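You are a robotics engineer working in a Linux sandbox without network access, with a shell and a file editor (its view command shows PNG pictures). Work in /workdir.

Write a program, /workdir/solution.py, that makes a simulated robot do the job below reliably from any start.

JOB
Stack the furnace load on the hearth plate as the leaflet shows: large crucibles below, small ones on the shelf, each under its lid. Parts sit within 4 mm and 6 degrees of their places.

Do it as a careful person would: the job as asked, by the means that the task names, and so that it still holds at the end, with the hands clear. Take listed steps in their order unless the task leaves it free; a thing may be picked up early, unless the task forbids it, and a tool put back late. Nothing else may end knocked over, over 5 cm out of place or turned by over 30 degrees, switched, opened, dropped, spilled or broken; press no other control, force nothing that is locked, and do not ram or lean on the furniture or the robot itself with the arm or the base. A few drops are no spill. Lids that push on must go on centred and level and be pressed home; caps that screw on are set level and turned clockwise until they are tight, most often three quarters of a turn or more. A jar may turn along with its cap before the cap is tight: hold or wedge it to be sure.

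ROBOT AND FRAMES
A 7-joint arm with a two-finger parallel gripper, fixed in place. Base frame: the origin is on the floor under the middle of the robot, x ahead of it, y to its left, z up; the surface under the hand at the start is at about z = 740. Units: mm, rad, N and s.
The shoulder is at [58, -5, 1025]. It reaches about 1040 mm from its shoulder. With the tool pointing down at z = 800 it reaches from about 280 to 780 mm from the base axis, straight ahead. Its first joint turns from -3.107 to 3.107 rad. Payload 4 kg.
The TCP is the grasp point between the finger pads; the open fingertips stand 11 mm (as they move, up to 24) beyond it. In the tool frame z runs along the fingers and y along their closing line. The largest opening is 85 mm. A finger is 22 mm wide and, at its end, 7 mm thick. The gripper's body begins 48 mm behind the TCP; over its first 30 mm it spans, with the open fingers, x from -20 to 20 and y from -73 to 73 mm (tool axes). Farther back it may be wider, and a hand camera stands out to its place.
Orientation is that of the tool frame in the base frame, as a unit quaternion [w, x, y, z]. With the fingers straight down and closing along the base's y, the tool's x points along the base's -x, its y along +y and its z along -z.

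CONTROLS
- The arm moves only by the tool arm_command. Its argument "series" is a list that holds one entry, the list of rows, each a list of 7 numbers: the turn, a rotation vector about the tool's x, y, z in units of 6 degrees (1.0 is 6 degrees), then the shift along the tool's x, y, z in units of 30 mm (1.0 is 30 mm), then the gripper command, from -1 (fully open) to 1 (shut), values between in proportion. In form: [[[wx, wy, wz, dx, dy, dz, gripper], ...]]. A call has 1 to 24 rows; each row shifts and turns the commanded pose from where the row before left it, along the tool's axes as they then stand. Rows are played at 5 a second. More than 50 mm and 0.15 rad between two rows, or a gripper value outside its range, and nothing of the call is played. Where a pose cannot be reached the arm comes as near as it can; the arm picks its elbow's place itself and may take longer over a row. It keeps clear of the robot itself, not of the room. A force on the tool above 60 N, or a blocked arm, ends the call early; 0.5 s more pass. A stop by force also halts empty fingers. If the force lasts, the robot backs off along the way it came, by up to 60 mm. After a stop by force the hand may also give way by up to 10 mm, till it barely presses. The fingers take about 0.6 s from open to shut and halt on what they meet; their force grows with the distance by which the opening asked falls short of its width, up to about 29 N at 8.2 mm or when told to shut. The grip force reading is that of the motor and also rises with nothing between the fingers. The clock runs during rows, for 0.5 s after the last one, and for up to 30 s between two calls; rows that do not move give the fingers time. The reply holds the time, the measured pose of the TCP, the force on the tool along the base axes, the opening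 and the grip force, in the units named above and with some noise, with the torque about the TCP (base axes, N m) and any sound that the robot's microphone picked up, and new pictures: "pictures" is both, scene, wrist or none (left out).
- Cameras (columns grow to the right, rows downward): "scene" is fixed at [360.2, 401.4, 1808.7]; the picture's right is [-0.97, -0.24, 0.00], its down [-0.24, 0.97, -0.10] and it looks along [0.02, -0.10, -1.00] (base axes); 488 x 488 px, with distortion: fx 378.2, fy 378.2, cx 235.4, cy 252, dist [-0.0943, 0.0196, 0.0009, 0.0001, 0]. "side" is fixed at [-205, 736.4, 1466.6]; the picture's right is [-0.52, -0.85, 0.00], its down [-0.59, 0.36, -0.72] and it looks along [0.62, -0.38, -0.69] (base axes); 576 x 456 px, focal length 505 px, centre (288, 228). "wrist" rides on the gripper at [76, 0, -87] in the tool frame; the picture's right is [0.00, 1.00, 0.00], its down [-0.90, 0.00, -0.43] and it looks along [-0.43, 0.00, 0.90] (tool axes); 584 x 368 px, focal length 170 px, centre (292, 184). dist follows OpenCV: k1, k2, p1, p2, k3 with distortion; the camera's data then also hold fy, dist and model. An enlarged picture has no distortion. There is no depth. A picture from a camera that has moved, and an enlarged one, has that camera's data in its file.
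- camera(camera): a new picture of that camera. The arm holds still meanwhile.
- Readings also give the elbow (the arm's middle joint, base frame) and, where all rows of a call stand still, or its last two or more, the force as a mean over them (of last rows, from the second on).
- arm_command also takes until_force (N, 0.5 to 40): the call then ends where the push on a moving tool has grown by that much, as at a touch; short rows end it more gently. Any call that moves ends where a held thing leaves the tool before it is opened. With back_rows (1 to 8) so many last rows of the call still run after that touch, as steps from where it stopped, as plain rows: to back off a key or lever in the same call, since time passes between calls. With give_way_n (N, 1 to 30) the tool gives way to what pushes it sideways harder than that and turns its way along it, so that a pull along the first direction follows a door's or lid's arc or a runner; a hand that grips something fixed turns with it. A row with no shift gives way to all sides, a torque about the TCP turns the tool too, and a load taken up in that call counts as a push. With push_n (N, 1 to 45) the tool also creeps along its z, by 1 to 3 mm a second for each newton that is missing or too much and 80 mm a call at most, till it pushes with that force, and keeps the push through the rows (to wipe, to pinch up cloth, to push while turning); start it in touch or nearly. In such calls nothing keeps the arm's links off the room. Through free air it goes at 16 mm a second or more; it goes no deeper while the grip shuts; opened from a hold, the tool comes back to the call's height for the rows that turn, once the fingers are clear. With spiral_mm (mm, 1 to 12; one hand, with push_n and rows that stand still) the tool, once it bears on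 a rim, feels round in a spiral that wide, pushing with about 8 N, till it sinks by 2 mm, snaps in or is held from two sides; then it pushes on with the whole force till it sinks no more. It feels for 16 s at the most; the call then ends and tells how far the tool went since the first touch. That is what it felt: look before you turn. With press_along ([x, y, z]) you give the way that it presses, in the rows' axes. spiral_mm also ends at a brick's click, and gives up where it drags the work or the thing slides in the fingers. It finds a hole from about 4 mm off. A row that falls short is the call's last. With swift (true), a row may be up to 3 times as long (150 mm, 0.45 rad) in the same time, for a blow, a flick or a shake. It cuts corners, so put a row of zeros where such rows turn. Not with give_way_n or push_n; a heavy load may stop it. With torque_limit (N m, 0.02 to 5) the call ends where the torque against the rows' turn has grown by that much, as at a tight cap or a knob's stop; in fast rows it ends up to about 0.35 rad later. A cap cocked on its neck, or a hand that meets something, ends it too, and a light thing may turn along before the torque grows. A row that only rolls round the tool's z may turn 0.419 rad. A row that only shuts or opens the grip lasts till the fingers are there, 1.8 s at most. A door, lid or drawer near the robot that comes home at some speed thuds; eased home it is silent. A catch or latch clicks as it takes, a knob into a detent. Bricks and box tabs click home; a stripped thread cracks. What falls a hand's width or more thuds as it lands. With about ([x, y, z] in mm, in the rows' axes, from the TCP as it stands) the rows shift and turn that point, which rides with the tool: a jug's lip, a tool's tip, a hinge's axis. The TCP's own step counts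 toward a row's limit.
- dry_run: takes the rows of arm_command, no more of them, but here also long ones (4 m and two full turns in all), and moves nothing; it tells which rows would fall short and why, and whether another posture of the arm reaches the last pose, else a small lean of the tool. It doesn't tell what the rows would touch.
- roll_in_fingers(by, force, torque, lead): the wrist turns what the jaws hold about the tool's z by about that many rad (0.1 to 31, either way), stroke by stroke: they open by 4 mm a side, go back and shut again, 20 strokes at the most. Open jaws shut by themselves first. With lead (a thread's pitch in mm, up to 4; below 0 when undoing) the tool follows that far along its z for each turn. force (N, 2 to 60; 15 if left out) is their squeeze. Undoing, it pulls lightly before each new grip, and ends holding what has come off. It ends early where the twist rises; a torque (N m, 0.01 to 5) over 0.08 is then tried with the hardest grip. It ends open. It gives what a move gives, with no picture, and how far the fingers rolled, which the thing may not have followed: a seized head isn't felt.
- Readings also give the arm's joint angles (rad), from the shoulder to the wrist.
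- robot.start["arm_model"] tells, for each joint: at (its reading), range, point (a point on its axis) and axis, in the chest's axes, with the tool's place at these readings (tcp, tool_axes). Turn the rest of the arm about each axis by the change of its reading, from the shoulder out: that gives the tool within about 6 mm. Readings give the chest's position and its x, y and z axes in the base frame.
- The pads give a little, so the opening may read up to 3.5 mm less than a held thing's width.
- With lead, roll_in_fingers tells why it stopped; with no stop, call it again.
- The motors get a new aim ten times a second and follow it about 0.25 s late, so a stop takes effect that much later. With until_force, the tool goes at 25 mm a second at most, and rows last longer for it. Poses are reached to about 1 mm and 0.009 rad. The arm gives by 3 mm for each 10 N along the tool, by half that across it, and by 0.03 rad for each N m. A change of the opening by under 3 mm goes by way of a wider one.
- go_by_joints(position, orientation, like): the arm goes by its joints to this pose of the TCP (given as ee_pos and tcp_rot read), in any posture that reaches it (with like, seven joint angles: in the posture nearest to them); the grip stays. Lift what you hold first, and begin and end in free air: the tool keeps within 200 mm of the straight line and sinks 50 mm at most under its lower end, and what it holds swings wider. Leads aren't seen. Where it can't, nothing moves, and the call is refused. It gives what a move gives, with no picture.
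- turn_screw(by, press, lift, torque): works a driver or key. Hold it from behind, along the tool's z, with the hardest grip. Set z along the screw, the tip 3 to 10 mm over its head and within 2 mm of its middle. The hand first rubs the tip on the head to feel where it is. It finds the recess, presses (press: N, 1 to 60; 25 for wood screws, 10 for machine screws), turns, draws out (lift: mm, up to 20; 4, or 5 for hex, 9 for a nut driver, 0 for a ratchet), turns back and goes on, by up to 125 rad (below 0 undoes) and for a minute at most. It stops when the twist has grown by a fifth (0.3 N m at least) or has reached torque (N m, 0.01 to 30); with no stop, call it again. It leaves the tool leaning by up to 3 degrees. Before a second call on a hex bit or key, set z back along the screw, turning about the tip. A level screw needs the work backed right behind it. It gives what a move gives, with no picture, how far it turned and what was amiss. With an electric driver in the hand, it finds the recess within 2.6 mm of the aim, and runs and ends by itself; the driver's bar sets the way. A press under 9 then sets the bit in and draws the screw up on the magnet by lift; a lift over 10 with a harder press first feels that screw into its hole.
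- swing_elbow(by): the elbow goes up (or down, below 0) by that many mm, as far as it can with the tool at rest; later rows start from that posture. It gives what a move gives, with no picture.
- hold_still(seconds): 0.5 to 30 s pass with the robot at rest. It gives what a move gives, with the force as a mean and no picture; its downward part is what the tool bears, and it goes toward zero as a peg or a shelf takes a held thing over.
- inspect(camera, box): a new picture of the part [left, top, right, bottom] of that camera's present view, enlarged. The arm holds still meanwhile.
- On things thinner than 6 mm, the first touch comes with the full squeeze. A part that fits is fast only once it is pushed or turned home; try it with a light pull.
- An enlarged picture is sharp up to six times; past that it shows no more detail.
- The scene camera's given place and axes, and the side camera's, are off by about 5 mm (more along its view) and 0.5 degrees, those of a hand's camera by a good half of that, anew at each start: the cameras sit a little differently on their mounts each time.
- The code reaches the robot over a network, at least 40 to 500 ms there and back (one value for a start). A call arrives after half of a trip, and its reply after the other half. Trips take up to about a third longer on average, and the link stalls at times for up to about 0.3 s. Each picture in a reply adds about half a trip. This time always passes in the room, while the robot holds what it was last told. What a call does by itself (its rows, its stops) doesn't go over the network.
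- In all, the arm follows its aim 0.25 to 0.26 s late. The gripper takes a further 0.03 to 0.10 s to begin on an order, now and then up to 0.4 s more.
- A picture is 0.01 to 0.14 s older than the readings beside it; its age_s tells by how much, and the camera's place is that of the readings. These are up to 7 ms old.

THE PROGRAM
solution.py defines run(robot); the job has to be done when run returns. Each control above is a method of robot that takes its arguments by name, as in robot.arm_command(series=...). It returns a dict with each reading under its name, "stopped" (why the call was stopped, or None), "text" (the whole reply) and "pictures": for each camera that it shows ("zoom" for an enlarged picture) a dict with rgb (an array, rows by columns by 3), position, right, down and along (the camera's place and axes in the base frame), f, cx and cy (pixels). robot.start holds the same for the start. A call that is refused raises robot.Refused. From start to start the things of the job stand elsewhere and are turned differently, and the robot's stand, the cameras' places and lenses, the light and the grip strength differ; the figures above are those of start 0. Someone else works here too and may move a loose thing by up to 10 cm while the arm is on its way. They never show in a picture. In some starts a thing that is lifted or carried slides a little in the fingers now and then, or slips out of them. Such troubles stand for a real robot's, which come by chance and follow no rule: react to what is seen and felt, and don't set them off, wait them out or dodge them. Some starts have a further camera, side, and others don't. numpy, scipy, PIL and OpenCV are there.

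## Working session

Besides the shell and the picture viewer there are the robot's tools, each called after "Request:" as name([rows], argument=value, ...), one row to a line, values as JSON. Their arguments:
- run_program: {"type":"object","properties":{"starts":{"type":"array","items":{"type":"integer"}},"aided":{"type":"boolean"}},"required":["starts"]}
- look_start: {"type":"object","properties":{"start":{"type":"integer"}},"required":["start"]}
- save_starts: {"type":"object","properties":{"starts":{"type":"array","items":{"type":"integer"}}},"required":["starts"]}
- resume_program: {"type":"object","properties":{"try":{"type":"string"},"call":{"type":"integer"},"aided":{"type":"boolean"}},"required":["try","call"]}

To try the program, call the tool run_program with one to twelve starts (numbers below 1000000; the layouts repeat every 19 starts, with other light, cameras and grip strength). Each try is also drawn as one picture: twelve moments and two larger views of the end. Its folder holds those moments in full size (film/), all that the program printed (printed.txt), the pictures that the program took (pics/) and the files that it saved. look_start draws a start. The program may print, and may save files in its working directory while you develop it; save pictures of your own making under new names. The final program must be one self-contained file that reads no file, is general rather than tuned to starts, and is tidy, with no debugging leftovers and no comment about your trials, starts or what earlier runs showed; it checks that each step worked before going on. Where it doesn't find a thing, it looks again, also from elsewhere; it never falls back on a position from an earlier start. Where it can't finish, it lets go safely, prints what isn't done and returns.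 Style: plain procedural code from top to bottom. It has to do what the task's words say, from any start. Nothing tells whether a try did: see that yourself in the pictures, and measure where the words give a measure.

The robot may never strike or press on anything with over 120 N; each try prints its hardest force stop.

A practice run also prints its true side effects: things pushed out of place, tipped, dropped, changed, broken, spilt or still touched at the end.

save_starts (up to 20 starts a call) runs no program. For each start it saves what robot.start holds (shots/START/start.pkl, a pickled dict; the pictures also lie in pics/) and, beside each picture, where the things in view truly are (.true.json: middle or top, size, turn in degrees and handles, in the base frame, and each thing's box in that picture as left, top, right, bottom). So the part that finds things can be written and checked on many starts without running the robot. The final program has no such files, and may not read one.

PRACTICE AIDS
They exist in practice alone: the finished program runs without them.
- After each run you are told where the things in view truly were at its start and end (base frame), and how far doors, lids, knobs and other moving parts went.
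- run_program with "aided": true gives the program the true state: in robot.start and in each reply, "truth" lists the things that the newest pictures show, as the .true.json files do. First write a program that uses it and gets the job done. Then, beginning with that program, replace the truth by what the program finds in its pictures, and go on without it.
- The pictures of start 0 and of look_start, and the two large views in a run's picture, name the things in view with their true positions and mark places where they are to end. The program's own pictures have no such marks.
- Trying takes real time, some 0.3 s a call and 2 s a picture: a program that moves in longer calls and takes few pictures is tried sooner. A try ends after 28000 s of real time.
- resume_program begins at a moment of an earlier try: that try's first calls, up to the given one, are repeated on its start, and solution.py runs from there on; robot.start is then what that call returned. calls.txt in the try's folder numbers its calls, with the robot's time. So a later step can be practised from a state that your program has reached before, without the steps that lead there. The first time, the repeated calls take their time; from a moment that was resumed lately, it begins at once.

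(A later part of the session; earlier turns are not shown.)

Request:
run_program(starts=[201,202,203,205,206,207,208])

```text
start 201: the program ran to its end; ended at 644 s after 551 calls; force stops 0; side effects: none; picture: runs/014_start201/film.png
truly, at the start (base frame, mm): hearth plate middle [370.0, 450.0, 750.0], turned -45.0 degrees; furnace shelf middle [281.0, 323.0, 754.0], turned -38.0 degrees; shelf prop middle [514.0, 467.0, 782.0], turned 72.0 degrees; shelf prop middle [497.0, 339.0, 782.0], turned -5.0 degrees; shelf prop middle [555.0, 363.0, 782.0], turned -111.0 degrees; large crucible middle [124.0, 423.0, 760.0], turned -160.0 degrees; large crucible lid middle [127.0, 531.0, 750.0], turned 150.0 degrees; large crucible middle [59.0, 492.0, 760.0], turned 32.0 degrees; large crucible lid middle [185.0, 615.0, 750.0], turned -138.0 degrees; large crucible middle [415.0, 561.0, 760.0], turned 161.0 degrees; large crucible lid middle [179.0, 461.0, 750.0], turned 144.0 degrees; large crucible middle [288.0, 745.0, 760.0], turned -58.0 degrees; large crucible lid middle [297.0, 632.0, 750.0], turned 49.0 degrees; small crucible middle [507.0, 246.0, 758.0], turned 24.0 degrees; small crucible lid middle [503.0, 140.0, 750.0], turned 92.0 degrees; small crucible middle [712.0, 337.0, 758.0], turned -74.0 degrees
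truly, at the end (base frame, mm): hearth plate middle [370.0, 450.0, 750.0], turned -45.0 degrees; furnace shelf middle [370.0, 451.0, 840.0], turned -45.0 degrees; shelf prop middle [427.0, 394.0, 794.0], turned 72.0 degrees; shelf prop middle [344.0, 537.0, 794.0], turned 39.0 degrees; shelf prop middle [283.0, 478.0, 794.0], turned -21.0 degrees; large crucible middle [415.0, 451.0, 772.0], turned -146.0 degrees; large crucible lid middle [416.0, 451.0, 796.0], turned 105.0 degrees; large crucible middle [371.0, 406.0, 772.0], turned 31.0 degrees; large crucible lid middle [371.0, 406.0, 796.0], turned -153.0 degrees; large crucible middle [370.0, 496.0, 772.0], turned 161.0 degrees; large crucible lid middle [325.0, 451.0, 796.0], turned 130.0 degrees; large crucible middle [324.0, 451.0, 772.0], turned -133.0 degrees; large crucible lid middle [370.0, 497.0, 796.0], turned 31.0 degrees; small crucible middle [324.0, 452.0, 849.0], turned 55.0 degrees; small crucible lid middle [370.0, 406.0, 871.0], turned 138.0 degrees; small crucible middle [371.0, 406.0, 849.0], turned -45.0 degrees
The furnace load is stacked.

start 202: the program ran to its end; ended at 763 s after 561 calls; force stops 0; side effects: none; picture: runs/014_start202/film.png
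truly, at the start (base frame, mm): hearth plate middle [487.0, 397.0, 750.0], turned -46.0 degrees; furnace shelf middle [386.0, 280.0, 754.0], turned -39.0 degrees; shelf prop middle [229.0, 507.0, 782.0], turned 146.0 degrees; shelf prop middle [622.0, 431.0, 782.0], turned 173.0 degrees; shelf prop middle [480.0, 165.0, 782.0], turned -74.0 degrees; large crucible middle [300.0, 395.0, 760.0], turned 12.0 degrees; large crucible lid middle [258.0, 456.0, 750.0], turned -120.0 degrees; large crucible middle [170.0, 449.0, 760.0], turned 119.0 degrees; large crucible lid middle [288.0, 592.0, 750.0], turned 119.0 degrees; large crucible middle [359.0, 506.0, 760.0], turned -49.0 degrees; large crucible lid middle [396.0, 562.0, 750.0], turned 47.0 degrees; large crucible middle [556.0, 480.0, 760.0], turned -42.0 degrees; large crucible lid middle [388.0, 695.0, 750.0], turned -146.0 degrees; small crucible middle [545.0, 183.0, 758.0], turned 45.0 degrees; small crucible lid middle [612.0, 226.0, 750.0], turned 67.0 degrees; small crucible middle [654.0, 81.0, 758.0], turned 152.0 degrees
truly, at the end (base frame, mm): hearth plate middle [487.0, 397.0, 750.0], turned -46.0 degrees; furnace shelf middle [487.0, 397.0, 840.0], turned -46.0 degrees; shelf prop middle [544.0, 339.0, 794.0], turned 101.0 degrees; shelf prop middle [463.0, 483.0, 794.0], turned -142.0 degrees; shelf prop middle [402.0, 425.0, 794.0], turned -89.0 degrees; large crucible middle [442.0, 399.0, 772.0], turned -2.0 degrees; large crucible lid middle [487.0, 444.0, 796.0], turned -149.0 degrees; large crucible middle [486.0, 350.0, 772.0], turned 90.0 degrees; large crucible lid middle [442.0, 399.0, 796.0], turned 103.0 degrees; large crucible middle [532.0, 396.0, 772.0], turned -109.0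 degrees; large crucible lid middle [533.0, 396.0, 796.0], turned 32.0 degrees; large crucible middle [487.0, 442.0, 772.0], turned -42.0 degrees; large crucible lid middle [486.0, 350.0, 796.0], turned -161.0 degrees; small crucible middle [533.0, 396.0, 849.0], turned 76.0 degrees; small crucible lid middle [533.0, 396.0, 871.0], turned 82.0 degrees; small crucible middle [486.0, 351.0, 849.0], turned -178.0 degrees
The furnace load is stacked.

start 203: the program ran to its end; ended at 1378 s after 1125 calls; force stops 0; side effects: none; picture: runs/014_start203/film.png
truly, at the start (base frame, mm): hearth plate middle [405.0, 486.0, 750.0], turned -45.0 degrees; furnace shelf middle [276.0, 395.0, 754.0], turned -50.0 degrees; shelf prop middle [604.0, 457.0, 782.0], turned -69.0 degrees; shelf prop middle [223.0, 554.0, 782.0], turned 113.0 degrees; shelf prop middle [698.0, 320.0, 782.0], turned -57.0 degrees; large crucible middle [143.0, 512.0, 760.0], turned 137.0 degrees; large crucible lid middle [245.0, 610.0, 750.0], turned -61.0 degrees; large crucible middle [157.0, 573.0, 760.0], turned 45.0 degrees; large crucible lid middle [38.0, 563.0, 750.0], turned 166.0 degrees; large crucible middle [535.0, 513.0, 760.0], turned -113.0 degrees; large crucible lid middle [408.0, 629.0, 750.0], turned 55.0 degrees; large crucible middle [478.0, 564.0, 760.0], turned 97.0 degrees; large crucible lid middle [302.0, 686.0, 750.0], turned -20.0 degrees; small crucible middle [549.0, 287.0, 758.0], turned -26.0 degrees; small crucible lid middle [489.0, 266.0, 750.0], turned 60.0 degrees; small crucible middle [412.0, 198.0, 758.0], turned 151.0 degrees
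truly, at the end (base frame, mm): hearth plate middle [405.0, 486.0, 750.0], turned -45.0 degrees; furnace shelf middle [278.0, 397.0, 754.0], turned -50.0 degrees; shelf prop middle [379.0, 573.0, 794.0], turned -24.0 degrees; shelf prop middle [462.0, 430.0, 794.0], turned 83.0 degrees; shelf prop middle [320.0, 513.0, 794.0], turned 18.0 degrees; large crucible middle [405.0, 441.0, 772.0], turned 152.0 degrees; large crucible lid middle [450.0, 487.0, 796.0], turned -91.0 degrees; large crucible middle [360.0, 486.0, 772.0], turned -15.0 degrees; large crucible lid middle [405.0, 441.0, 796.0], turned 120.0 degrees; large crucible middle [451.0, 486.0, 772.0], turned -83.0 degrees; large crucible lid middle [405.0, 533.0, 796.0], turned 55.0 degrees; large crucible middle [406.0, 532.0, 772.0], turned 97.0 degrees; large crucible lid middle [360.0, 486.0, 796.0], turned -35.0 degrees; small crucible middle [549.0, 287.0, 758.0], turned -26.0 degrees; small crucible lid middle [489.0, 266.0, 750.0], turned 60.0 degrees; small crucible middle [412.0, 198.0, 758.0], turned 151.0 degrees
Stopped: not every shelf could be put in its place. Steps not done: shelf, small crucible, small lid.

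start 205: the program ran to its end; ended at 880 s after 666 calls; force stops 0; side effects: none; picture: runs/014_start205/film.png
truly, at the start (base frame, mm): hearth plate middle [461.0, 418.0, 750.0], turned -41.0 degrees; furnace shelf middle [364.0, 293.0, 754.0], turned -51.0 degrees; shelf prop middle [579.0, 255.0, 782.0], turned 98.0 degrees; shelf prop middle [341.0, 597.0, 782.0], turned 31.0 degrees; shelf prop middle [718.0, 278.0, 782.0], turned -89.0 degrees; large crucible middle [238.0, 394.0, 760.0], turned 108.0 degrees; large crucible lid middle [285.0, 458.0, 750.0], turned 50.0 degrees; large crucible middle [269.0, 532.0, 760.0], turned 13.0 degrees; large crucible lid middle [193.0, 460.0, 750.0], turned -53.0 degrees; large crucible middle [330.0, 495.0, 760.0], turned 38.0 degrees; large crucible lid middle [465.0, 574.0, 750.0], turned 38.0 degrees; large crucible middle [105.0, 491.0, 760.0], turned 168.0 degrees; large crucible lid middle [380.0, 545.0, 750.0], turned -56.0 degrees; small crucible middle [614.0, 337.0, 758.0], turned -10.0 degrees; small crucible lid middle [650.0, 68.0, 750.0], turned 11.0 degrees; small crucible middle [677.0, 171.0, 758.0], turned -35.0 degrees
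truly, at the end (base frame, mm): hearth plate middle [461.0, 418.0, 750.0], turned -41.0 degrees; furnace shelf middle [462.0, 419.0, 840.0], turned -41.0 degrees; shelf prop middle [522.0, 367.0, 794.0], turned 113.0 degrees; shelf prop middle [430.0, 503.0, 794.0], turned 61.0 degrees; shelf prop middle [374.0, 440.0, 794.0], turned -120.0 degrees; large crucible middle [416.0, 415.0, 772.0], turned 93.0 degrees; large crucible lid middle [465.0, 375.0, 796.0], turned 34.0 degrees; large crucible middle [507.0, 421.0, 772.0], turned -63.0 degrees; large crucible lid middle [458.0, 464.0, 796.0], turned -82.0 degrees; large crucible middle [459.0, 463.0, 772.0], turned 52.0 degrees; large crucible lid middle [416.0, 415.0, 796.0], turned 22.0 degrees; large crucible middle [464.0, 374.0, 772.0], turned 93.0 degrees; large crucible lid middle [507.0, 421.0, 796.0], turned -85.0 degrees; small crucible middle [459.0, 464.0, 849.0], turned -9.0 degrees; small crucible lid middle [507.0, 421.0, 871.0], turned 26.0 degrees; small crucible middle [465.0, 373.0, 849.0], turned -6.0 degrees
The furnace load is stacked.

start 206: the program ran to its end; ended at 744 s after 530 calls; force stops 0; side effects: none; picture: runs/014_start206/film.png
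truly, at the start (base frame, mm): hearth plate middle [476.0, 344.0, 750.0], turned -45.0 degrees; furnace shelf middle [368.0, 237.0, 754.0], turned -45.0 degrees; shelf prop middle [518.0, 445.0, 782.0], turned 58.0 degrees; shelf prop middle [466.0, 140.0, 782.0], turned -45.0 degrees; shelf prop middle [598.0, 375.0, 782.0], turned 98.0 degrees; large crucible middle [165.0, 334.0, 760.0], turned -60.0 degrees; large crucible lid middle [307.0, 399.0, 750.0], turned -142.0 degrees; large crucible middle [269.0, 462.0, 760.0], turned 131.0 degrees; large crucible lid middle [202.0, 416.0, 750.0], turned -179.0 degrees; large crucible middle [367.0, 557.0, 760.0], turned 94.0 degrees; large crucible lid middle [385.0, 463.0, 750.0], turned -170.0 degrees; large crucible middle [305.0, 525.0, 760.0], turned 133.0 degrees; large crucible lid middle [264.0, 343.0, 750.0], turned 84.0 degrees; small crucible middle [596.0, 92.0, 758.0], turned 128.0 degrees; small crucible lid middle [724.0, 251.0, 750.0], turned 124.0 degrees; small crucible middle [502.0, 35.0, 758.0], turned -3.0 degrees
truly, at the end (base frame, mm): hearth plate middle [476.0, 344.0, 750.0], turned -45.0 degrees; furnace shelf middle [476.0, 345.0, 840.0], turned -45.0 degrees; shelf prop middle [533.0, 288.0, 794.0], turned 44.0 degrees; shelf prop middle [390.0, 372.0, 794.0], turned -60.0 degrees; shelf prop middle [449.0, 430.0, 794.0], turned 158.0 degrees; large crucible middle [476.0, 300.0, 772.0], turned -135.0 degrees; large crucible lid middle [477.0, 391.0, 796.0], turned -157.0 degrees; large crucible middle [477.0, 391.0, 772.0], turned 118.0 degrees; large crucible lid middle [477.0, 301.0, 796.0], turned 136.0 degrees; large crucible middle [522.0, 345.0, 772.0], turned 34.0 degrees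; large crucible lid middle [431.0, 344.0, 796.0], turned 175.0 degrees; large crucible middle [431.0, 344.0, 772.0], turned 117.0 degrees; large crucible lid middle [522.0, 345.0, 796.0], turned 54.0 degrees; small crucible middle [522.0, 346.0, 849.0], turned 143.0 degrees; small crucible lid middle [430.0, 345.0, 871.0], turned 155.0 degrees; small crucible middle [430.0, 346.0, 849.0], turned 42.0 degrees
The furnace load is stacked.

start 207: the program ran to its end; ended at 635 s after 537 calls; force stops 0; side effects: none; picture: runs/014_start207/film.png
truly, at the start (base frame, mm): hearth plate middle [585.0, -7.0, 750.0], turned -85.0 degrees; furnace shelf middle [415.0, 20.0, 754.0], turned -85.0 degrees; shelf prop middle [635.0, 211.0, 782.0], turned -20.0 degrees; shelf prop middle [566.0, -189.0, 782.0], turned -54.0 degrees; shelf prop middle [664.0, -317.0, 782.0], turned -19.0 degrees; large crucible middle [402.0, 169.0, 760.0], turned 3.0 degrees; large crucible lid middle [374.0, 318.0, 750.0], turned -102.0 degrees; large crucible middle [462.0, 244.0, 760.0], turned 16.0 degrees; large crucible lid middle [371.0, 244.0, 750.0], turned 158.0 degrees; large crucible middle [557.0, 145.0, 760.0], turned -66.0 degrees; large crucible lid middle [544.0, 212.0, 750.0], turned -168.0 degrees; large crucible middle [741.0, 276.0, 760.0], turned 35.0 degrees; large crucible lid middle [697.0, 200.0, 750.0], turned -56.0 degrees; small crucible middle [407.0, -225.0, 758.0], turned -75.0 degrees; small crucible lid middle [518.0, -258.0, 750.0], turned -81.0 degrees; small crucible middle [657.0, -263.0, 758.0], turned -114.0 degrees
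truly, at the end (base frame, mm): hearth plate middle [585.0, -7.0, 750.0], turned -85.0 degrees; furnace shelf middle [585.0, -7.0, 840.0], turned -85.0 degrees; shelf prop middle [592.0, -86.0, 794.0], turned -49.0 degrees; shelf prop middle [621.0, 77.0, 794.0], turned 26.0 degrees; shelf prop middle [538.0, 68.0, 794.0], turned -34.0 degrees; large crucible middle [621.0, -37.0, 772.0], turned -57.0 degrees; large crucible lid middle [621.0, -37.0, 796.0], turned -147.0 degrees; large crucible middle [552.0, 22.0, 772.0], turned -15.0 degrees; large crucible lid middle [552.0, 22.0, 796.0], turned 112.0 degrees; large crucible middle [616.0, 27.0, 772.0], turned -80.0 degrees; large crucible lid middle [556.0, -40.0, 796.0], turned 162.0 degrees; large crucible middle [556.0, -41.0, 772.0], turned -40.0 degrees; large crucible lid middle [616.0, 27.0, 796.0], turned -72.0 degrees; small crucible middle [557.0, -42.0, 849.0], turned -45.0 degrees; small crucible lid middle [619.0, -37.0, 871.0], turned -54.0 degrees; small crucible middle [551.0, 22.0, 849.0], turned -79.0 degrees
The furnace load is stacked.

start 208: the program ran to its end; ended at 664 s after 531 calls; force stops 0; side effects: none; picture: runs/014_start208/film.png
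truly, at the start (base frame, mm): hearth plate middle [472.0, 350.0, 750.0], turned -42.0 degrees; furnace shelf middle [352.0, 245.0, 754.0], turned -38.0 degrees; shelf prop middle [480.0, 508.0, 782.0], turned 138.0 degrees; shelf prop middle [321.0, 552.0, 782.0], turned -174.0 degrees; shelf prop middle [620.0, 342.0, 782.0], turned -71.0 degrees; large crucible middle [356.0, 489.0, 760.0], turned 15.0 degrees; large crucible lid middle [112.0, 417.0, 750.0], turned -62.0 degrees; large crucible middle [230.0, 320.0, 760.0], turned 52.0 degrees; large crucible lid middle [208.0, 402.0, 750.0], turned 169.0 degrees; large crucible middle [583.0, 399.0, 760.0], turned 66.0 degrees; large crucible lid middle [406.0, 641.0, 750.0], turned -21.0 degrees; large crucible middle [282.0, 513.0, 760.0], turned -129.0 degrees; large crucible lid middle [240.0, 465.0, 750.0], turned 35.0 degrees; small crucible middle [517.0, 183.0, 758.0], turned 73.0 degrees; small crucible lid middle [507.0, 71.0, 750.0], turned -32.0 degrees; small crucible middle [610.0, 236.0, 758.0], turned -119.0 degrees
truly, at the end (base frame, mm): hearth plate middle [472.0, 350.0, 750.0], turned -42.0 degrees; furnace shelf middle [473.0, 350.0, 840.0], turned -42.0 degrees; shelf prop middle [532.0, 297.0, 794.0], turned 123.0 degrees; shelf prop middle [385.0, 372.0, 794.0], turned 126.0 degrees; shelf prop middle [441.0, 434.0, 794.0], turned -11.0 degrees; large crucible middle [518.0, 352.0, 772.0], turned -46.0 degrees; large crucible lid middle [475.0, 305.0, 796.0], turned -122.0 degrees; large crucible middle [475.0, 304.0, 772.0], turned 7.0 degrees; large crucible lid middle [427.0, 348.0, 796.0], turned 139.0 degrees; large crucible middle [470.0, 395.0, 772.0], turned 36.0 degrees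; large crucible lid middle [470.0, 395.0, 796.0], turned -36.0 degrees; large crucible middle [426.0, 348.0, 772.0], turned -159.0 degrees; large crucible lid middle [519.0, 352.0, 796.0], turned 5.0 degrees; small crucible middle [471.0, 395.0, 849.0], turned 73.0 degrees; small crucible lid middle [429.0, 348.0, 871.0], turned -3.0 degrees; small crucible middle [518.0, 354.0, 849.0], turned -103.0 degrees
The furnace load is stacked.
```

```bash
cd /workdir; for s in 201 202 205 206 207 208; do echo == $s; grep -E "LOST|PUT BACK|PICK FAILED|NOT SEATED|NO WAY|SHUT IN|gone|fallen|STAND|stopped in|leant" runs/014_start$s/log.txt | cut -c1-220; done; echo; grep -n "PLAN shelf" runs/014_start203/log.txt | head -3; n=$(grep -n "PLAN shelf" runs/014_start203/log.txt | head -1 | cut -d: -f1); sed -n "$n,+60p" runs/014_start203/log.txt | cut -c1-250
```

```text
== 201
[196s c155 p39] PICK FAILED
== 202
[261s c184 p46] PICK FAILED
== 205
[10s c3 p0] REPLY ['width: 85.1', 'joint angles: [-1.58, -0.37, -2.986, 1.555, 0.087, 1.215, -1.546]', "out of reach, approached as far as the arm can: row 3 (row 3: the arm would meet the robot's body; short by 21.0 mm 
[73s c38 p15] PICK FAILED
[337s c261 p58] fallen prop [213.34 599.84 739.91] [(0.38, 92, 43), (0.37, 89, 53), (0.36, 92, -132), (0.34, 89, 38), (0.32, 89, -140)]
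[341s c263 p59] fallen prop [200.72 578.44 739.91] [(0.84, 1, -76), (0.38, 88, -22), (0.33, 90, -142), (0.3, 89, -127), (0.3, 89, -127)]
[350s c268 p60] gone prop [206.39 581.96 739.36]
[357s c274 p62] fallen prop [112.17 783.53 739.91] [(0.42, 89, 118), (0.41, 91, 93), (0.41, 87, -80), (0.39, 90, 113), (0.38, 91, 85)]
[364s c277 p63] fallen prop [129.85 801.21 739.91] [(0.45, 91, 156), (0.41, 92, 175), (0.39, 92, 116), (0.38, 89, -8), (0.36, 90, 138)]
[375s c283 p65] fallen prop [168.16 546.4  739.91] [(0.46, 91, -140), (0.32, 92, -157), (0.32, 92, -176), (0.31, 94, 48), (0.3, 89, -136)]
[384s c287 p66] fallen prop [151.02 528.8  739.91] [(1.0, 0, -170), (0.33, 90, -23), (0.31, 95, 146), (0.26, 91, 126), (0.23, 91, 50)]
[392s c292 p67] gone prop [158.42 529.4  739.28]
[418s c307 p71] fallen prop [169.96 546.61 739.91] [(0.42, 91, -135), (0.36, 92, -143), (0.3, 94, 48), (0.29, 93, 51), (0.29, 91, 167)]
[423s c309 p72] fallen prop [187.64 564.28 739.91] [(0.35, 89, -19), (0.33, 86, 44), (0.29, 90, 24), (0.29, 90, -127), (0.28, 88, 35)]
== 206
== 207
== 208

399:[356s c297 p68] PLAN shelf [276.32 395.86 740.16] lean 0.00 merits [11.27 10.88] headings [129.61 -45.17] hearth plate
465:[447s c374 p81] PLAN shelf [276.65 395.53 739.68] lean 0.00 merits [11.27 10.88] headings [129.49 -44.98] hearth plate
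530:[538s c447 p94] PLAN shelf [276.78 396.   739.42] lean 0.00 merits [11.27 10.88] headings [129.34 -44.98] hearth plate
[356s c297 p68] PLAN shelf [276.32 395.86 740.16] lean 0.00 merits [11.27 10.88] headings [129.61 -45.17] hearth plate
  [357s c298 p68] travel [276.32 395.86 864.39] via [] 12.00
  [361s c303 p70] locate shelf [-0.38  0.23 -0.29] 0.90
  [364s c306 p70] grip at [-0.22  0.31 -0.07] bias [-0.28  0.71  0.04]
  [365s c307 p70] width 11.90 38.90 [-0.8 -0.8 -0.4]
  [366s c308 p70] travel [405.29 485.99 891.08] via [array([332.97, 453.17, 914.7 ])] 12.00
  [376s c313 p71] load [0.44 0.13 0.38] tilt [-0.07 -0.08 -0.22] y 0.13 [0.8  0.79]
  [377s c315 p72] load [0.07 0.   0.15] tilt [ 0.15  0.11 -0.  ] y 0.13 [0.81 0.81]
  [378s c316 p72] miss 4.00 [ 0.54 -0.1  17.43]
  [379s c317 p72] miss 2.50 [ 0.03 -0.34 13.03]
  [382s c318 p72] down [0.43 0.86 9.03] [-0.2  0.3 -2.1] True
  [384s c319 p72] down [0.23 0.86 9.03] [-0.4 -0.2 -2.2] True
  [385s c321 p73] load [ 0.51 -0.12 -0.22] tilt [ 0.01  0.05 -0.08] y 0.19 [0.82 0.81]
  [386s c322 p73] miss 4.00 [ 0.98  0.07 16.47]
  [387s c323 p73] miss 2.50 [-0.44  0.64 13.57]
  [387s c324 p73] miss 1.80 [-0.12 -0.43 13.17]
  [390s c325 p73] down [ 0.59 -0.07  9.26] [-0.3 -0.1 -2.3] True
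  [391s c326 p73] down [0.38 0.19 9.16] [-0.8 -0.1 -1.5] True
  [392s c328 p74] load [ 0.05  0.49 -0.08] tilt [ 0.02 -0.06  0.04] y 0.17 [0.8 0.8]
  [394s c329 p74] miss 4.00 [ 0.82  0.27 16.57]
  [394s c330 p74] miss 2.50 [-0.71 -0.3  13.97]
  [395s c331 p74] miss 1.80 [-0.15  0.46 13.17]
  [398s c332 p74] down [ 0.35 -0.1   9.07] [-0.4  0.3 -2.3] True
  [399s c333 p74] down [0.55 0.   9.07] [ 0.4  0.2 -2.6] True
  [400s c335 p75] load [ 0.21  0.6  -0.19] tilt [-0.18 -0.16 -0.03] y 0.23 [0.8 0.8]
  [401s c336 p75] miss 4.00 [-0.26  0.34 17.61]
  [402s c337 p75] miss 2.50 [ 0.76  0.47 14.01]
  [403s c338 p75] miss 1.80 [-0.04 -0.33 12.81]
  [405s c339 p75] down [-0.1  -0.27  9.11] [ 0.3  0.3 -3. ] True
  [407s c340 p75] down [-0.6  -0.17  9.21] [ 0.   0.2 -1.7] True
  [408s c342 p76] load [0.33 0.33 0.01] tilt [-0.1 -0.1  0.1] y 0.18 [0.81 0.8 ]
  [409s c343 p76] miss 4.00 [ 0.    0.23 17.25]
  [410s c344 p76] miss 2.50 [ 1.4   0.73 14.45]
  [411s c345 p76] miss 1.80 [-0.3   0.53 12.05]
  [412s c346 p76] miss 1.50 [ 0.1  -0.57 11.95]
  [414s c348 p76] down [ 1.   -0.47  9.25] [ 0.3  0.  -1.8] True
  [416s c349 p76] down [ 0.7  -0.77  9.25] [ 0.6 -0.6 -2.6] True
  [417s c351 p77] load [0.32 0.55 0.13] tilt [-0.02 -0.08 -0.13] y 0.21 [0.81 0.8 ]
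  [418s c352 p77] miss 4.00 [-1.54 -0.51 16.86]
  [419s c353 p77] miss 2.50 [ 0.59 -0.54 14.06]
  [420s c354 p77] miss 1.80 [ 0.16 -0.11 12.16]
  [422s c355 p77] down [0.78 0.7  9.06] [ 1.1  1.3 -2. ] True
  [424s c356 p77] down [0.28 0.4  8.96] [ 0.1  0.6 -2. ] True
[424s c356 p77] PUT BACK
  [424s c356 p77] travel [275.94 396.09 880.12] via [array([332.51, 452.66, 915.12])] 12.00
  [433s c361 p78] load [-0.24 -0.05 -0.23] tilt [-0.15 -0.38  0.02] y 0.07 [1.]
  [435s c363 p79] load [-0.03  0.05 -0.05] tilt [-0.05 -0.03 -0.04] y 0.13 [0.99]
  [436s c364 p79] miss 4.00 [-0.55  0.42  7.47]
  [437s c365 p79] miss 2.50 [-0.35  0.62  4.27]
  [437s c366 p79] miss 1.80 [-0.05 -0.48  1.97]
  [439s c367 p79] down [ 0.46 -0.61 -0.84] [ 0.9  0.1 -3.6] False
[443s c371 p80] seated shelf [ 0.82 -0.68 -0.46] tilt [-0.14  0.02] 0.93
  [443s c371 p80] locate shelf [ 0.72 -0.56 -0.19] 0.93
  [443s c371 p80] travel [362.09 442.79 961.09] via [] 12.00
  [447s c374 p81] locate hearth plate [ 0.24  0.69 -0.02] 0.99
  [447s c374 p81] locate prop [0.17 0.62 0.01] 0.88
  [447s c374 p81] locate prop [ 0.2   0.64 -0.  ] 0.83
  [447s c374 p81] locate prop [ 0.7   0.32 -0.01] 0.85
  [447s c374 p81] locate large crucible [0. 0. 0.] 0.00
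  [447s c374 p81] locate large crucible [0. 0. 0.] 0.00
  [447s c374 p81] locate large crucible [0. 0. 0.] 0.00
```

View /workdir/runs/014_start203/film.png

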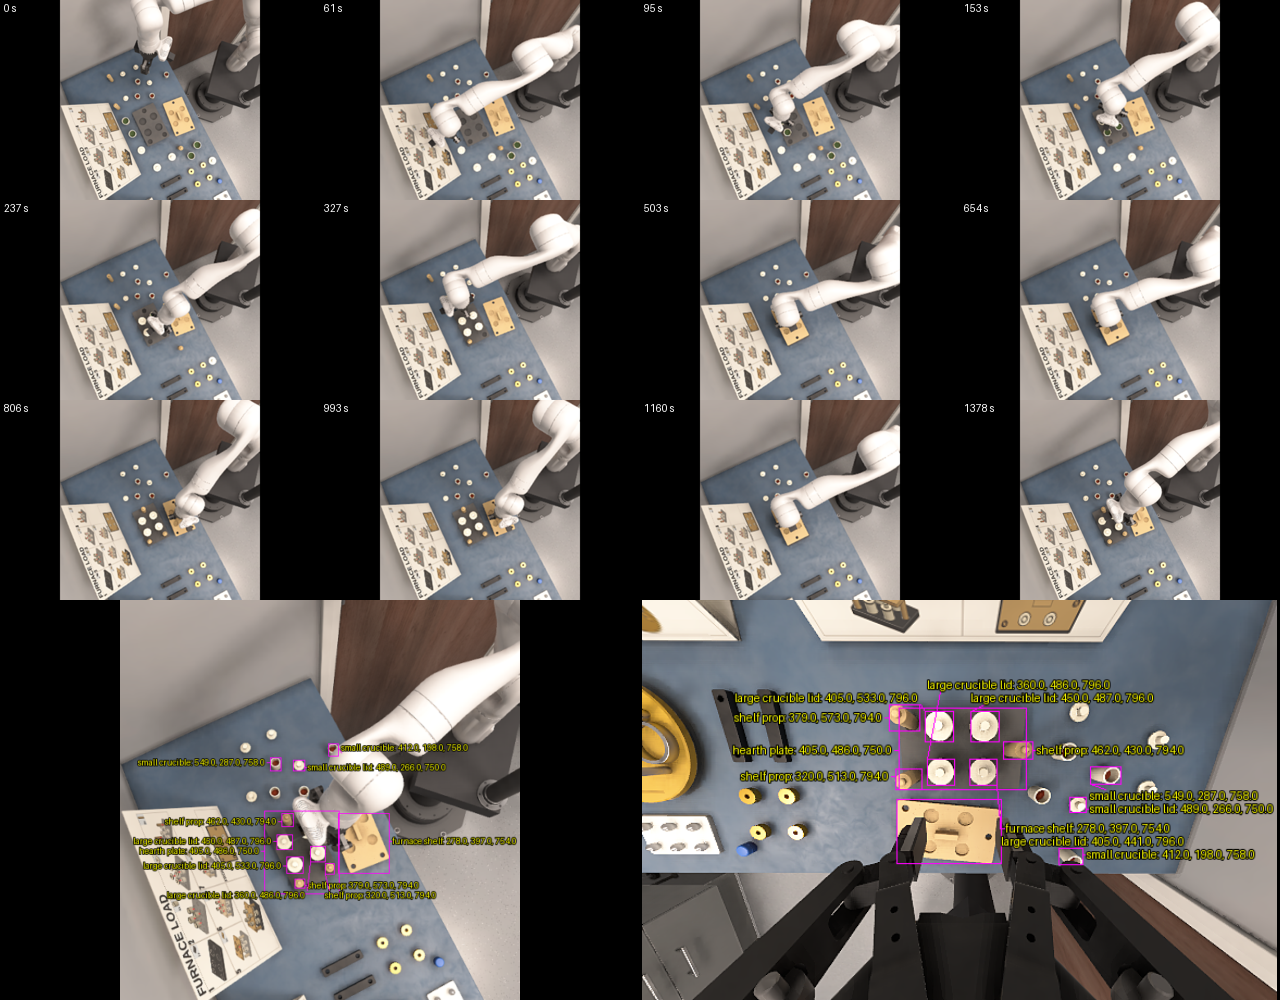

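```bash
cd /workdir; grep -h " plate " runs/014_start*/log.txt | grep -v locate | grep -v PLAN | cut -c1-200; echo; grep -E "plate (shelf|hearth)" runs/014_start203/log.txt; grep -h "plate shelf" runs/01[23]*/log.txt runs/009*/log.txt | cut -c1-200
```

```text
[22s c16 p8] plate hearth plate [372.81 451.24 740.59] 0.96 [np.float64(0.9591836734693877), np.float64(0.6870748299319728)]
[37s c24 p12] plate shelf [284.04 323.57 740.93] 0.95 [np.float64(1.0), np.float64(0.7457627118644068)]
[37s c24 p12] plate shelf [281.55 323.37 739.65] 0.92 [np.float64(1.0), np.float64(0.7457627118644068)]
[28s c20 p10] plate hearth plate [485.81 397.87 739.09] 0.93 [np.float64(0.9926739926739927), np.float64(0.7226277372262774)]
[45s c28 p14] plate shelf [384.12 281.56 739.12] 0.95 [np.float64(0.9971751412429378), np.float64(0.8885135135135135)]
[45s c28 p14] plate shelf [385.07 280.28 738.9 ] 0.94 [np.float64(0.9971751412429378), np.float64(0.8885135135135135)]
[22s c16 p8] plate hearth plate [406.49 485.07 734.46] 0.86 [np.float64(0.9968152866242038), np.float64(0.7197452229299363)]
[36s c24 p12] plate shelf [277.   394.58 735.2 ] 0.89 [np.float64(1.0), np.float64(1.0)]
[36s c24 p12] plate shelf [276.32 395.86 739.7 ] 0.94 [np.float64(1.0), np.float64(1.0)]
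[35s c23 p9] plate hearth plate [462.96 420.15 740.88] 0.92 [np.float64(1.0), np.float64(0.7364620938628159)]
[53s c33 p13] plate shelf [367.34 295.11 740.11] 0.95 [np.float64(0.8737541528239202), np.float64(1.0)]
[53s c33 p13] plate shelf [365.18 293.55 739.31] 0.95 [np.float64(0.8770764119601329), np.float64(1.0)]
[30s c20 p10] plate hearth plate [474.09 341.65 739.52] 0.95 [np.float64(0.996551724137931), np.float64(0.7241379310344828)]
[48s c29 p14] plate shelf [366.63 234.08 739.53] 0.94 [np.float64(1.0), np.float64(0.9924812030075187)]
[48s c29 p14] plate shelf [368.74 236.87 739.49] 0.94 [np.float64(1.0), np.float64(0.9924812030075187)]
[23s c17 p8] plate hearth plate [583.58  -5.86 740.04] 0.92 [np.float64(1.0), np.float64(0.7067137809187279)]
[40s c26 p12] plate shelf [413.41  21.44 738.26] 0.92 [np.float64(1.0), np.float64(0.7457627118644068)]
[40s c26 p12] plate shelf [415.43  20.12 738.6 ] 0.93 [np.float64(1.0), np.float64(0.7457627118644068)]
[26s c20 p10] plate hearth plate [470.58 350.12 737.46] 0.89 [np.float64(0.993006993006993), np.float64(0.7266187050359713)]
[43s c29 p14] plate shelf [350.85 245.28 737.38] 0.92 [np.float64(1.0), np.float64(0.7457627118644068)]
[43s c29 p14] plate shelf [352.02 245.06 739.48] 0.95 [np.float64(1.0), np.float64(0.7457627118644068)]

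[22s c16 p8] plate hearth plate [406.49 485.07 734.46] 0.86 [np.float64(0.9968152866242038), np.float64(0.7197452229299363)]
[36s c24 p12] plate shelf [277.   394.58 735.2 ] 0.89 [np.float64(1.0), np.float64(1.0)]
[36s c24 p12] plate shelf [276.32 395.86 739.7 ] 0.94 [np.float64(1.0), np.float64(1.0)]
[43s c29 p14] plate shelf [424.14 265.4  743.92] 0.95 [np.float64(1.0), np.float64(1.0)]
[43s c29 p14] plate shelf [424.92 265.63 739.04] 0.94 [np.float64(1.0), np.float64(1.0)]
[480s c393 p84] plate shelf [425.25 266.28 738.68] 0.96 [np.float64(0.8979591836734694), np.float64(1.0)]
[40s c28 p14] plate shelf [379.58 276.41 739.85] 0.94 [np.float64(0.7457627118644068), np.float64(1.0)]
[40s c28 p14] plate shelf [379.17 277.34 738.92] 0.94 [np.float64(0.7457627118644068), np.float64(1.0)]
[35s c24 p12] plate shelf [283.28 405.86 741.03] 0.95 [np.float64(1.0), np.float64(0.7457627118644068)]
[35s c24 p12] plate shelf [281.55 409.17 738.95] 0.94 [np.float64(1.0), np.float64(0.7457627118644068)]
[43s c28 p14] plate shelf [290.05 298.57 737.26] 0.90 [np.float64(1.0), np.float64(0.9924812030075187)]
[43s c28 p14] plate shelf [286.93 296.91 739.77] 0.92 [np.float64(1.0), np.float64(0.9924812030075187)]
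[41s c26 p12] plate shelf [416.2   19.48 742.48] 0.93 [np.float64(0.9971751412429378), np.float64(0.8042813455657493)]
[41s c26 p12] plate shelf [415.04  19.56 739.87] 0.93 [np.float64(0.9971751412429378), np.float64(0.8042813455657493)]
[504s c395 p84] plate shelf [414.76  19.59 739.32] 0.87 [np.float64(1.0), np.float64(0.8012820512820513)]
[517s c408 p87] plate shelf [415.01  19.82 739.14] 0.87 [np.float64(0.9941690962099126), np.float64(0.7492537313432835)]
[530s c421 p90] plate shelf [415.04  20.3  739.11] 0.87 [np.float64(0.997093023255814), np.float64(0.7383720930232558)]
[543s c434 p93] plate shelf [414.99  20.36 739.15] 0.88 [np.float64(0.9912790697674418), np.float64(0.7993630573248408)]
[556s c447 p96] plate shelf [415.41  20.98 739.08] 0.88 [np.float64(0.9883040935672515), np.float64(0.7980769230769231)]
[568s c460 p99] plate shelf [414.79  20.45 739.08] 0.87 [np.float64(0.9912280701754386), np.float64(0.7948717948717948)]
[581s c473 p102] plate shelf [415.78  20.81 739.15] 0.89 [np.float64(0.9941690962099126), np.float64(0.7583081570996979)]
[594s c486 p105] plate shelf [415.65  20.41 739.03] 0.88 [np.float64(1.0), np.float64(0.7376093294460642)]
[606s c499 p108] plate shelf [415.74  20.72 739.21] 0.88 [np.float64(0.9883040935672515), np.float64(0.7339181286549707)]
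[619s c512 p111] plate shelf [415.64  20.56 739.22] 0.87 [np.float64(0.9941860465116279), np.float64(0.7383720930232558)]
[632s c525 p114] plate shelf [416.05  21.29 738.93] 0.89 [np.float64(0.9825581395348837), np.float64(0.7383720930232558)]
[47s c29 p14] plate shelf [425.61 264.42 736.73] 0.92 [np.float64(0.7457627118644068), np.float64(1.0)]
[47s c29 p14] plate shelf [424.54 266.01 739.39] 0.95 [np.float64(0.7457627118644068), np.float64(1.0)]
[631s c446 p88] plate shelf [424.2  266.95 739.04] 0.96 [np.float64(0.7429378531073446), np.float64(0.9971751412429378)]
[46s c30 p14] plate shelf [339.46 263.08 734.78] 0.92 [np.float64(0.7401129943502824), np.float64(0.9971751412429378)]
[46s c30 p14] plate shelf [341.39 263.16 738.51] 0.96 [np.float64(0.9971751412429378), np.float64(0.7401129943502824)]
[622s c456 p88] plate shelf [342.44 262.19 738.3 ] 0.96 [np.float64(1.0), np.float64(0.8148148148148148)]
[42s c26 p12] plate shelf [295.75 377.3  739.1 ] 0.93 [np.float64(0.9971751412429378), np.float64(0.7429378531073446)]
[42s c26 p12] plate shelf [298.01 378.8  739.74] 0.95 [np.float64(0.9971751412429378), np.float64(0.7429378531073446)]
[39s c24 p12] plate shelf [286.05 296.24 739.04] 0.92 [np.float64(1.0), np.float64(0.7457627118644068)]
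[39s c24 p12] plate shelf [287.01 297.06 739.28] 0.93 [np.float64(1.0), np.float64(0.7457627118644068)]
[39s c24 p12] plate shelf [295.54 378.8  737.71] 0.93 [np.float64(1.0), np.float64(0.7457627118644068)]
[39s c24 p12] plate shelf [298.2  378.04 739.35] 0.94 [np.float64(1.0), np.float64(0.7457627118644068)]
[40s c28 p14] plate shelf [290.89 304.59 740.53] 0.95 [np.float64(0.9943502824858758), np.float64(0.7401129943502824)]
[40s c28 p14] plate shelf [290.8  305.28 739.56] 0.94 [np.float64(0.9943502824858758), np.float64(0.7401129943502824)]
[44s c24 p12] plate shelf [307.84 421.01 738.32] 0.92 [np.float64(1.0), np.float64(0.7457627118644068)]
[44s c24 p12] plate shelf [309.87 423.88 738.91] 0.94 [np.float64(1.0), np.float64(0.7457627118644068)]
[44s c28 p14] plate shelf [423.59 268.86 736.18] 0.82 [np.float64(0.7457627118644068), np.float64(1.0)]
[44s c28 p14] plate shelf [425.29 266.71 738.87] 0.84 [np.float64(0.7457627118644068), np.float64(1.0)]
[371s c221 p75] plate shelf [ 48.22 732.86 738.34] 0.55 [np.float64(0.1977401129943503), np.float64(0.2401129943502825)]
[411s c247 p87] plate shelf [ 42.79 742.42 735.35] 0.50 [np.float64(0.20056497175141244), np.float64(0.20903954802259886)]
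[415s c249 p88] plate shelf [ 38.83 730.14 741.56] 0.55 [np.float64(0.192090395480226), np.float64(0.2514124293785311)]
[420s c251 p89] plate shelf [ 51.27 727.95 738.66] 0.53 [np.float64(0.25360230547550433), np.float64(0.22636103151862463)]
[455s c275 p100] plate shelf [ 31.62 737.3  741.92] 0.50 [np.float64(0.18361581920903955), np.float64(0.17231638418079095)]
[459s c277 p101] plate shelf [ 34.29 750.87 737.49] 0.47 [np.float64(0.2175141242937853), np.float64(0.1994219653179191)]
[464s c279 p102] plate shelf [ 25.09 742.24 738.49] 0.51 [np.float64(0.22033898305084745), np.float64(0.1694915254237288)]
[500s c303 p113] plate shelf [ 45.91 733.01 736.62] 0.45 [np.float64(0.22186495176848875), np.float64(0.2831858407079646)]
[504s c305 p114] plate shelf [ 94.03 759.55 737.97] 0.51 [np.float64(0.19705882352941176), np.float64(0.18862275449101795)]
[545s c331 p126] plate shelf [ 39.8  729.86 743.78] 0.53 [np.float64(0.2288135593220339), np.float64(0.25501432664756446)]
[550s c333 p127] plate shelf [ 42.74 739.27 737.47] 0.57 [np.float64(0.19142857142857142), np.float64(0.23142857142857143)]
[554s c335 p128] plate shelf [ 51.75 733.72 740.32] 0.51 [np.float64(0.18911174785100288), np.float64(0.24285714285714285)]
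[583s c355 p138] plate shelf [ 24.77 748.1  749.71] 0.46 [np.float64(0.192090395480226), np.float64(0.18926553672316385)]
[590s c359 p139] plate shelf [ 47.68 738.98 736.95] 0.50 [np.float64(0.1864406779661017), np.float64(0.2062146892655367)]
[600s c363 p141] plate shelf [ 49.03 729.89 738.52] 0.52 [np.float64(0.17231638418079095), np.float64(0.1638418079096045)]
[637s c387 p152] plate shelf [ 46.22 733.41 734.97] 0.47 [np.float64(0.24600638977635783), np.float64(0.2777777777777778)]
[641s c389 p153] plate shelf [ 42.94 730.31 746.16] 0.54 [np.float64(0.211864406779661), np.float64(0.24079320113314448)]
[646s c391 p154] plate shelf [ 79.48 765.54 739.32] 0.45 [np.float64(0.20180722891566266), np.float64(0.2653061224489796)]
[682s c415 p165] plate shelf [ 46.49 729.49 737.96] 0.52 [np.float64(0.2062146892655367), np.float64(0.22727272727272727)]
[687s c417 p166] plate shelf [ 43.76 738.75 738.16] 0.56 [np.float64(0.1954674220963173), np.float64(0.2022792022792023)]
[692s c419 p167] plate shelf [ 53.24 728.21 739.86] 0.57 [np.float64(0.2442528735632184), np.float64(0.23738872403560832)]
[728s c443 p178] plate shelf [ 30.48 737.94 739.68] 0.49 [np.float64(0.18361581920903955), np.float64(0.18361581920903955)]
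[732s c445 p179] plate shelf [ 33.61 741.22 744.26] 0.47 [np.float64(0.18926553672316385), np.float64(0.1839080459770115)]
[737s c447 p180] plate shelf [ 35.64 745.99 741.94] 0.51 [np.float64(0.16101694915254236), np.float64(0.1751412429378531)]
[780s c473 p192] plate shelf [ 45.17 733.65 736.73] 0.55 [np.float64(0.2457627118644068), np.float64(0.2627118644067797)]
[821s c499 p204] plate shelf [ 47.74 733.91 736.61] 0.53 [np.float64(0.211864406779661), np.float64(0.2768361581920904)]
[825s c501 p205] plate shelf [ 42.84 738.76 737.51] 0.55 [np.float64(0.18518518518518517), np.float64(0.2257142857142857)]
[830s c503 p206] plate shelf [ 31.67 739.8  742.43] 0.51 [np.float64(0.2507936507936508), np.float64(0.22857142857142856)]
[864s c527 p217] plate shelf [ 47.35 746.4  736.22] 0.51 [np.float64(0.1497175141242938), np.float64(0.192090395480226)]
[869s c529 p218] plate shelf [ 23.68 753.05 743.84] 0.50 [np.float64(0.1810344827586207), np.float64(0.19540229885057472)]
[874s c531 p219] plate shelf [ 27.03 741.2  743.24] 0.52 [np.float64(0.20903954802259886), np.float64(0.17231638418079095)]
[904s c551 p229] plate shelf [ 78.53 761.35 740.34] 0.46 [np.float64(0.19230769230769232), np.float64(0.2740740740740741)]
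[915s c557 p231] plate shelf [ 46.49 733.5  736.4 ] 0.55 [np.float64(0.24293785310734464), np.float64(0.2740112994350282)]
[955s c583 p243] plate shelf [ 45.08 732.68 737.08] 0.50 [np.float64(0.17231638418079095), np.float64(0.22033898305084745)]
[959s c585 p244] plate shelf [ 38.37 734.24 742.29] 0.58 [np.float64(0.21082621082621084), np.float64(0.1794871794871795)]
[963s c587 p245] plate shelf [ 44.39 740.36 733.44] 0.51 [np.float64(0.20175438596491227), np.float64(0.24431818181818182)]
[992s c607 p255] plate shelf [ 26.47 748.69 744.28] 0.47 [np.float64(0.20903954802259886), np.float64(0.15819209039548024)]
[999s c611 p256] plate shelf [ 48.25 731.35 736.39] 0.50 [np.float64(0.192090395480226), np.float64(0.18361581920903955)]
[1004s c613 p257] plate shelf [ 23.29 747.44 738.83] 0.50 [np.float64(0.2033898305084746), np.float64(0.1497175141242938)]
[1009s c615 p258] plate shelf [ 26.8  741.04 738.36] 0.51 [np.float64(0.22598870056497175), np.float64(0.19491525423728814)]
[1047s c639 p269] plate shelf [ 45.73 734.26 737.14] 0.46 [np.float64(0.23717948717948717), np.float64(0.28152492668621704)]
[1052s c641 p270] plate shelf [ 57.57 727.05 741.72] 0.51 [np.float64(0.20903954802259886), np.float64(0.18926553672316385)]
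[1093s c667 p282] plate shelf [ 49.33 732.06 736.19] 0.52 [np.float64(0.211864406779661), np.float64(0.2457627118644068)]
[1097s c669 p283] plate shelf [ 43.35 739.39 737.  ] 0.57 [np.float64(0.20857142857142857), np.float64(0.21428571428571427)]
[1102s c671 p284] plate shelf [ 46.36 732.74 738.53] 0.50 [np.float64(0.20118343195266272), np.float64(0.2096317280453258)]
[1132s c691 p294] plate shelf [ 30.76 750.49 732.85] 0.47 [np.float64(0.1977401129943503), np.float64(0.1694915254237288)]
```

```bash
cd /workdir/dev; cat ov.py; cat d1.py; python3 ov.py 014_start203:70,71,72,80
```

```text
import sys,glob,common,numpy as np
from PIL import Image
ims=[]
for a in sys.argv[1:]:
    run,ns=a.split(':')
    files=sorted(glob.glob(f'../runs/{run}/pics/*zoom.png'))
    for n in ns.split(','):
        raw=n.endswith('r');n=int(n.rstrip('r'))
        f=glob.glob(f'../runs/{run}/ov_{n:03d}.jpg')
        ims.append(np.array(Image.open(f[0] if f and not raw else files[n-1]).convert('RGB')))
common.sheet(ims,2 if len(ims) in(2,4) else min(3,len(ims)),'/tmp/a.png')
# offline detection on the scan pictures of runs
import sys,pickle,time,glob,os
_LOG='/tmp/log.txt'
exec(open('../solution.py').read())
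import common
def load(run):
    job=SimpleNamespace(**pickle.load(open(f'../runs/{run}/job.pkl','rb')))
    for p in job.parts: p.shape=SHAPES[p.kind]
    job.opening=85.
    files=sorted(glob.glob(f'../runs/{run}/pics/*zoom.png'))
    return job,files
def view_of(job,f):
    v=make_view(job,common.loadpic(f),True)
    v.middle=v.place+v.axes[:,2]*(job.table-v.place[2])/v.axes[2,2]
    return v
if __name__=='__main__':
  for run in sys.argv[1:]:
    job,files=load(run)
    n=job.pics-4
    views=[view_of(job,f) for f in files[:n]]
    job.parts=[job.hearth];job.clutter[:]=job.was_bare[:]=False
    open(_LOG,'w').close();t=time.time()
    update_parts(job,views)
    L=open(_LOG).read().split('\n')
    out=[]
    for k in SHAPES:
        sc=[l.split()[-1] for l in L if 'found '+k in l]
        if sc: out.append(k[0]+k.split()[-1][0]+' '+' '.join(x[1:] if x[0]=='0' else '1.0' for x in sc))
    print(run,n,'lack',lacking(job),' | '.join(out),[l.split('] ')[2][:4] for l in L if 'plate shelf' in l],round(time.time()-t,1))
```

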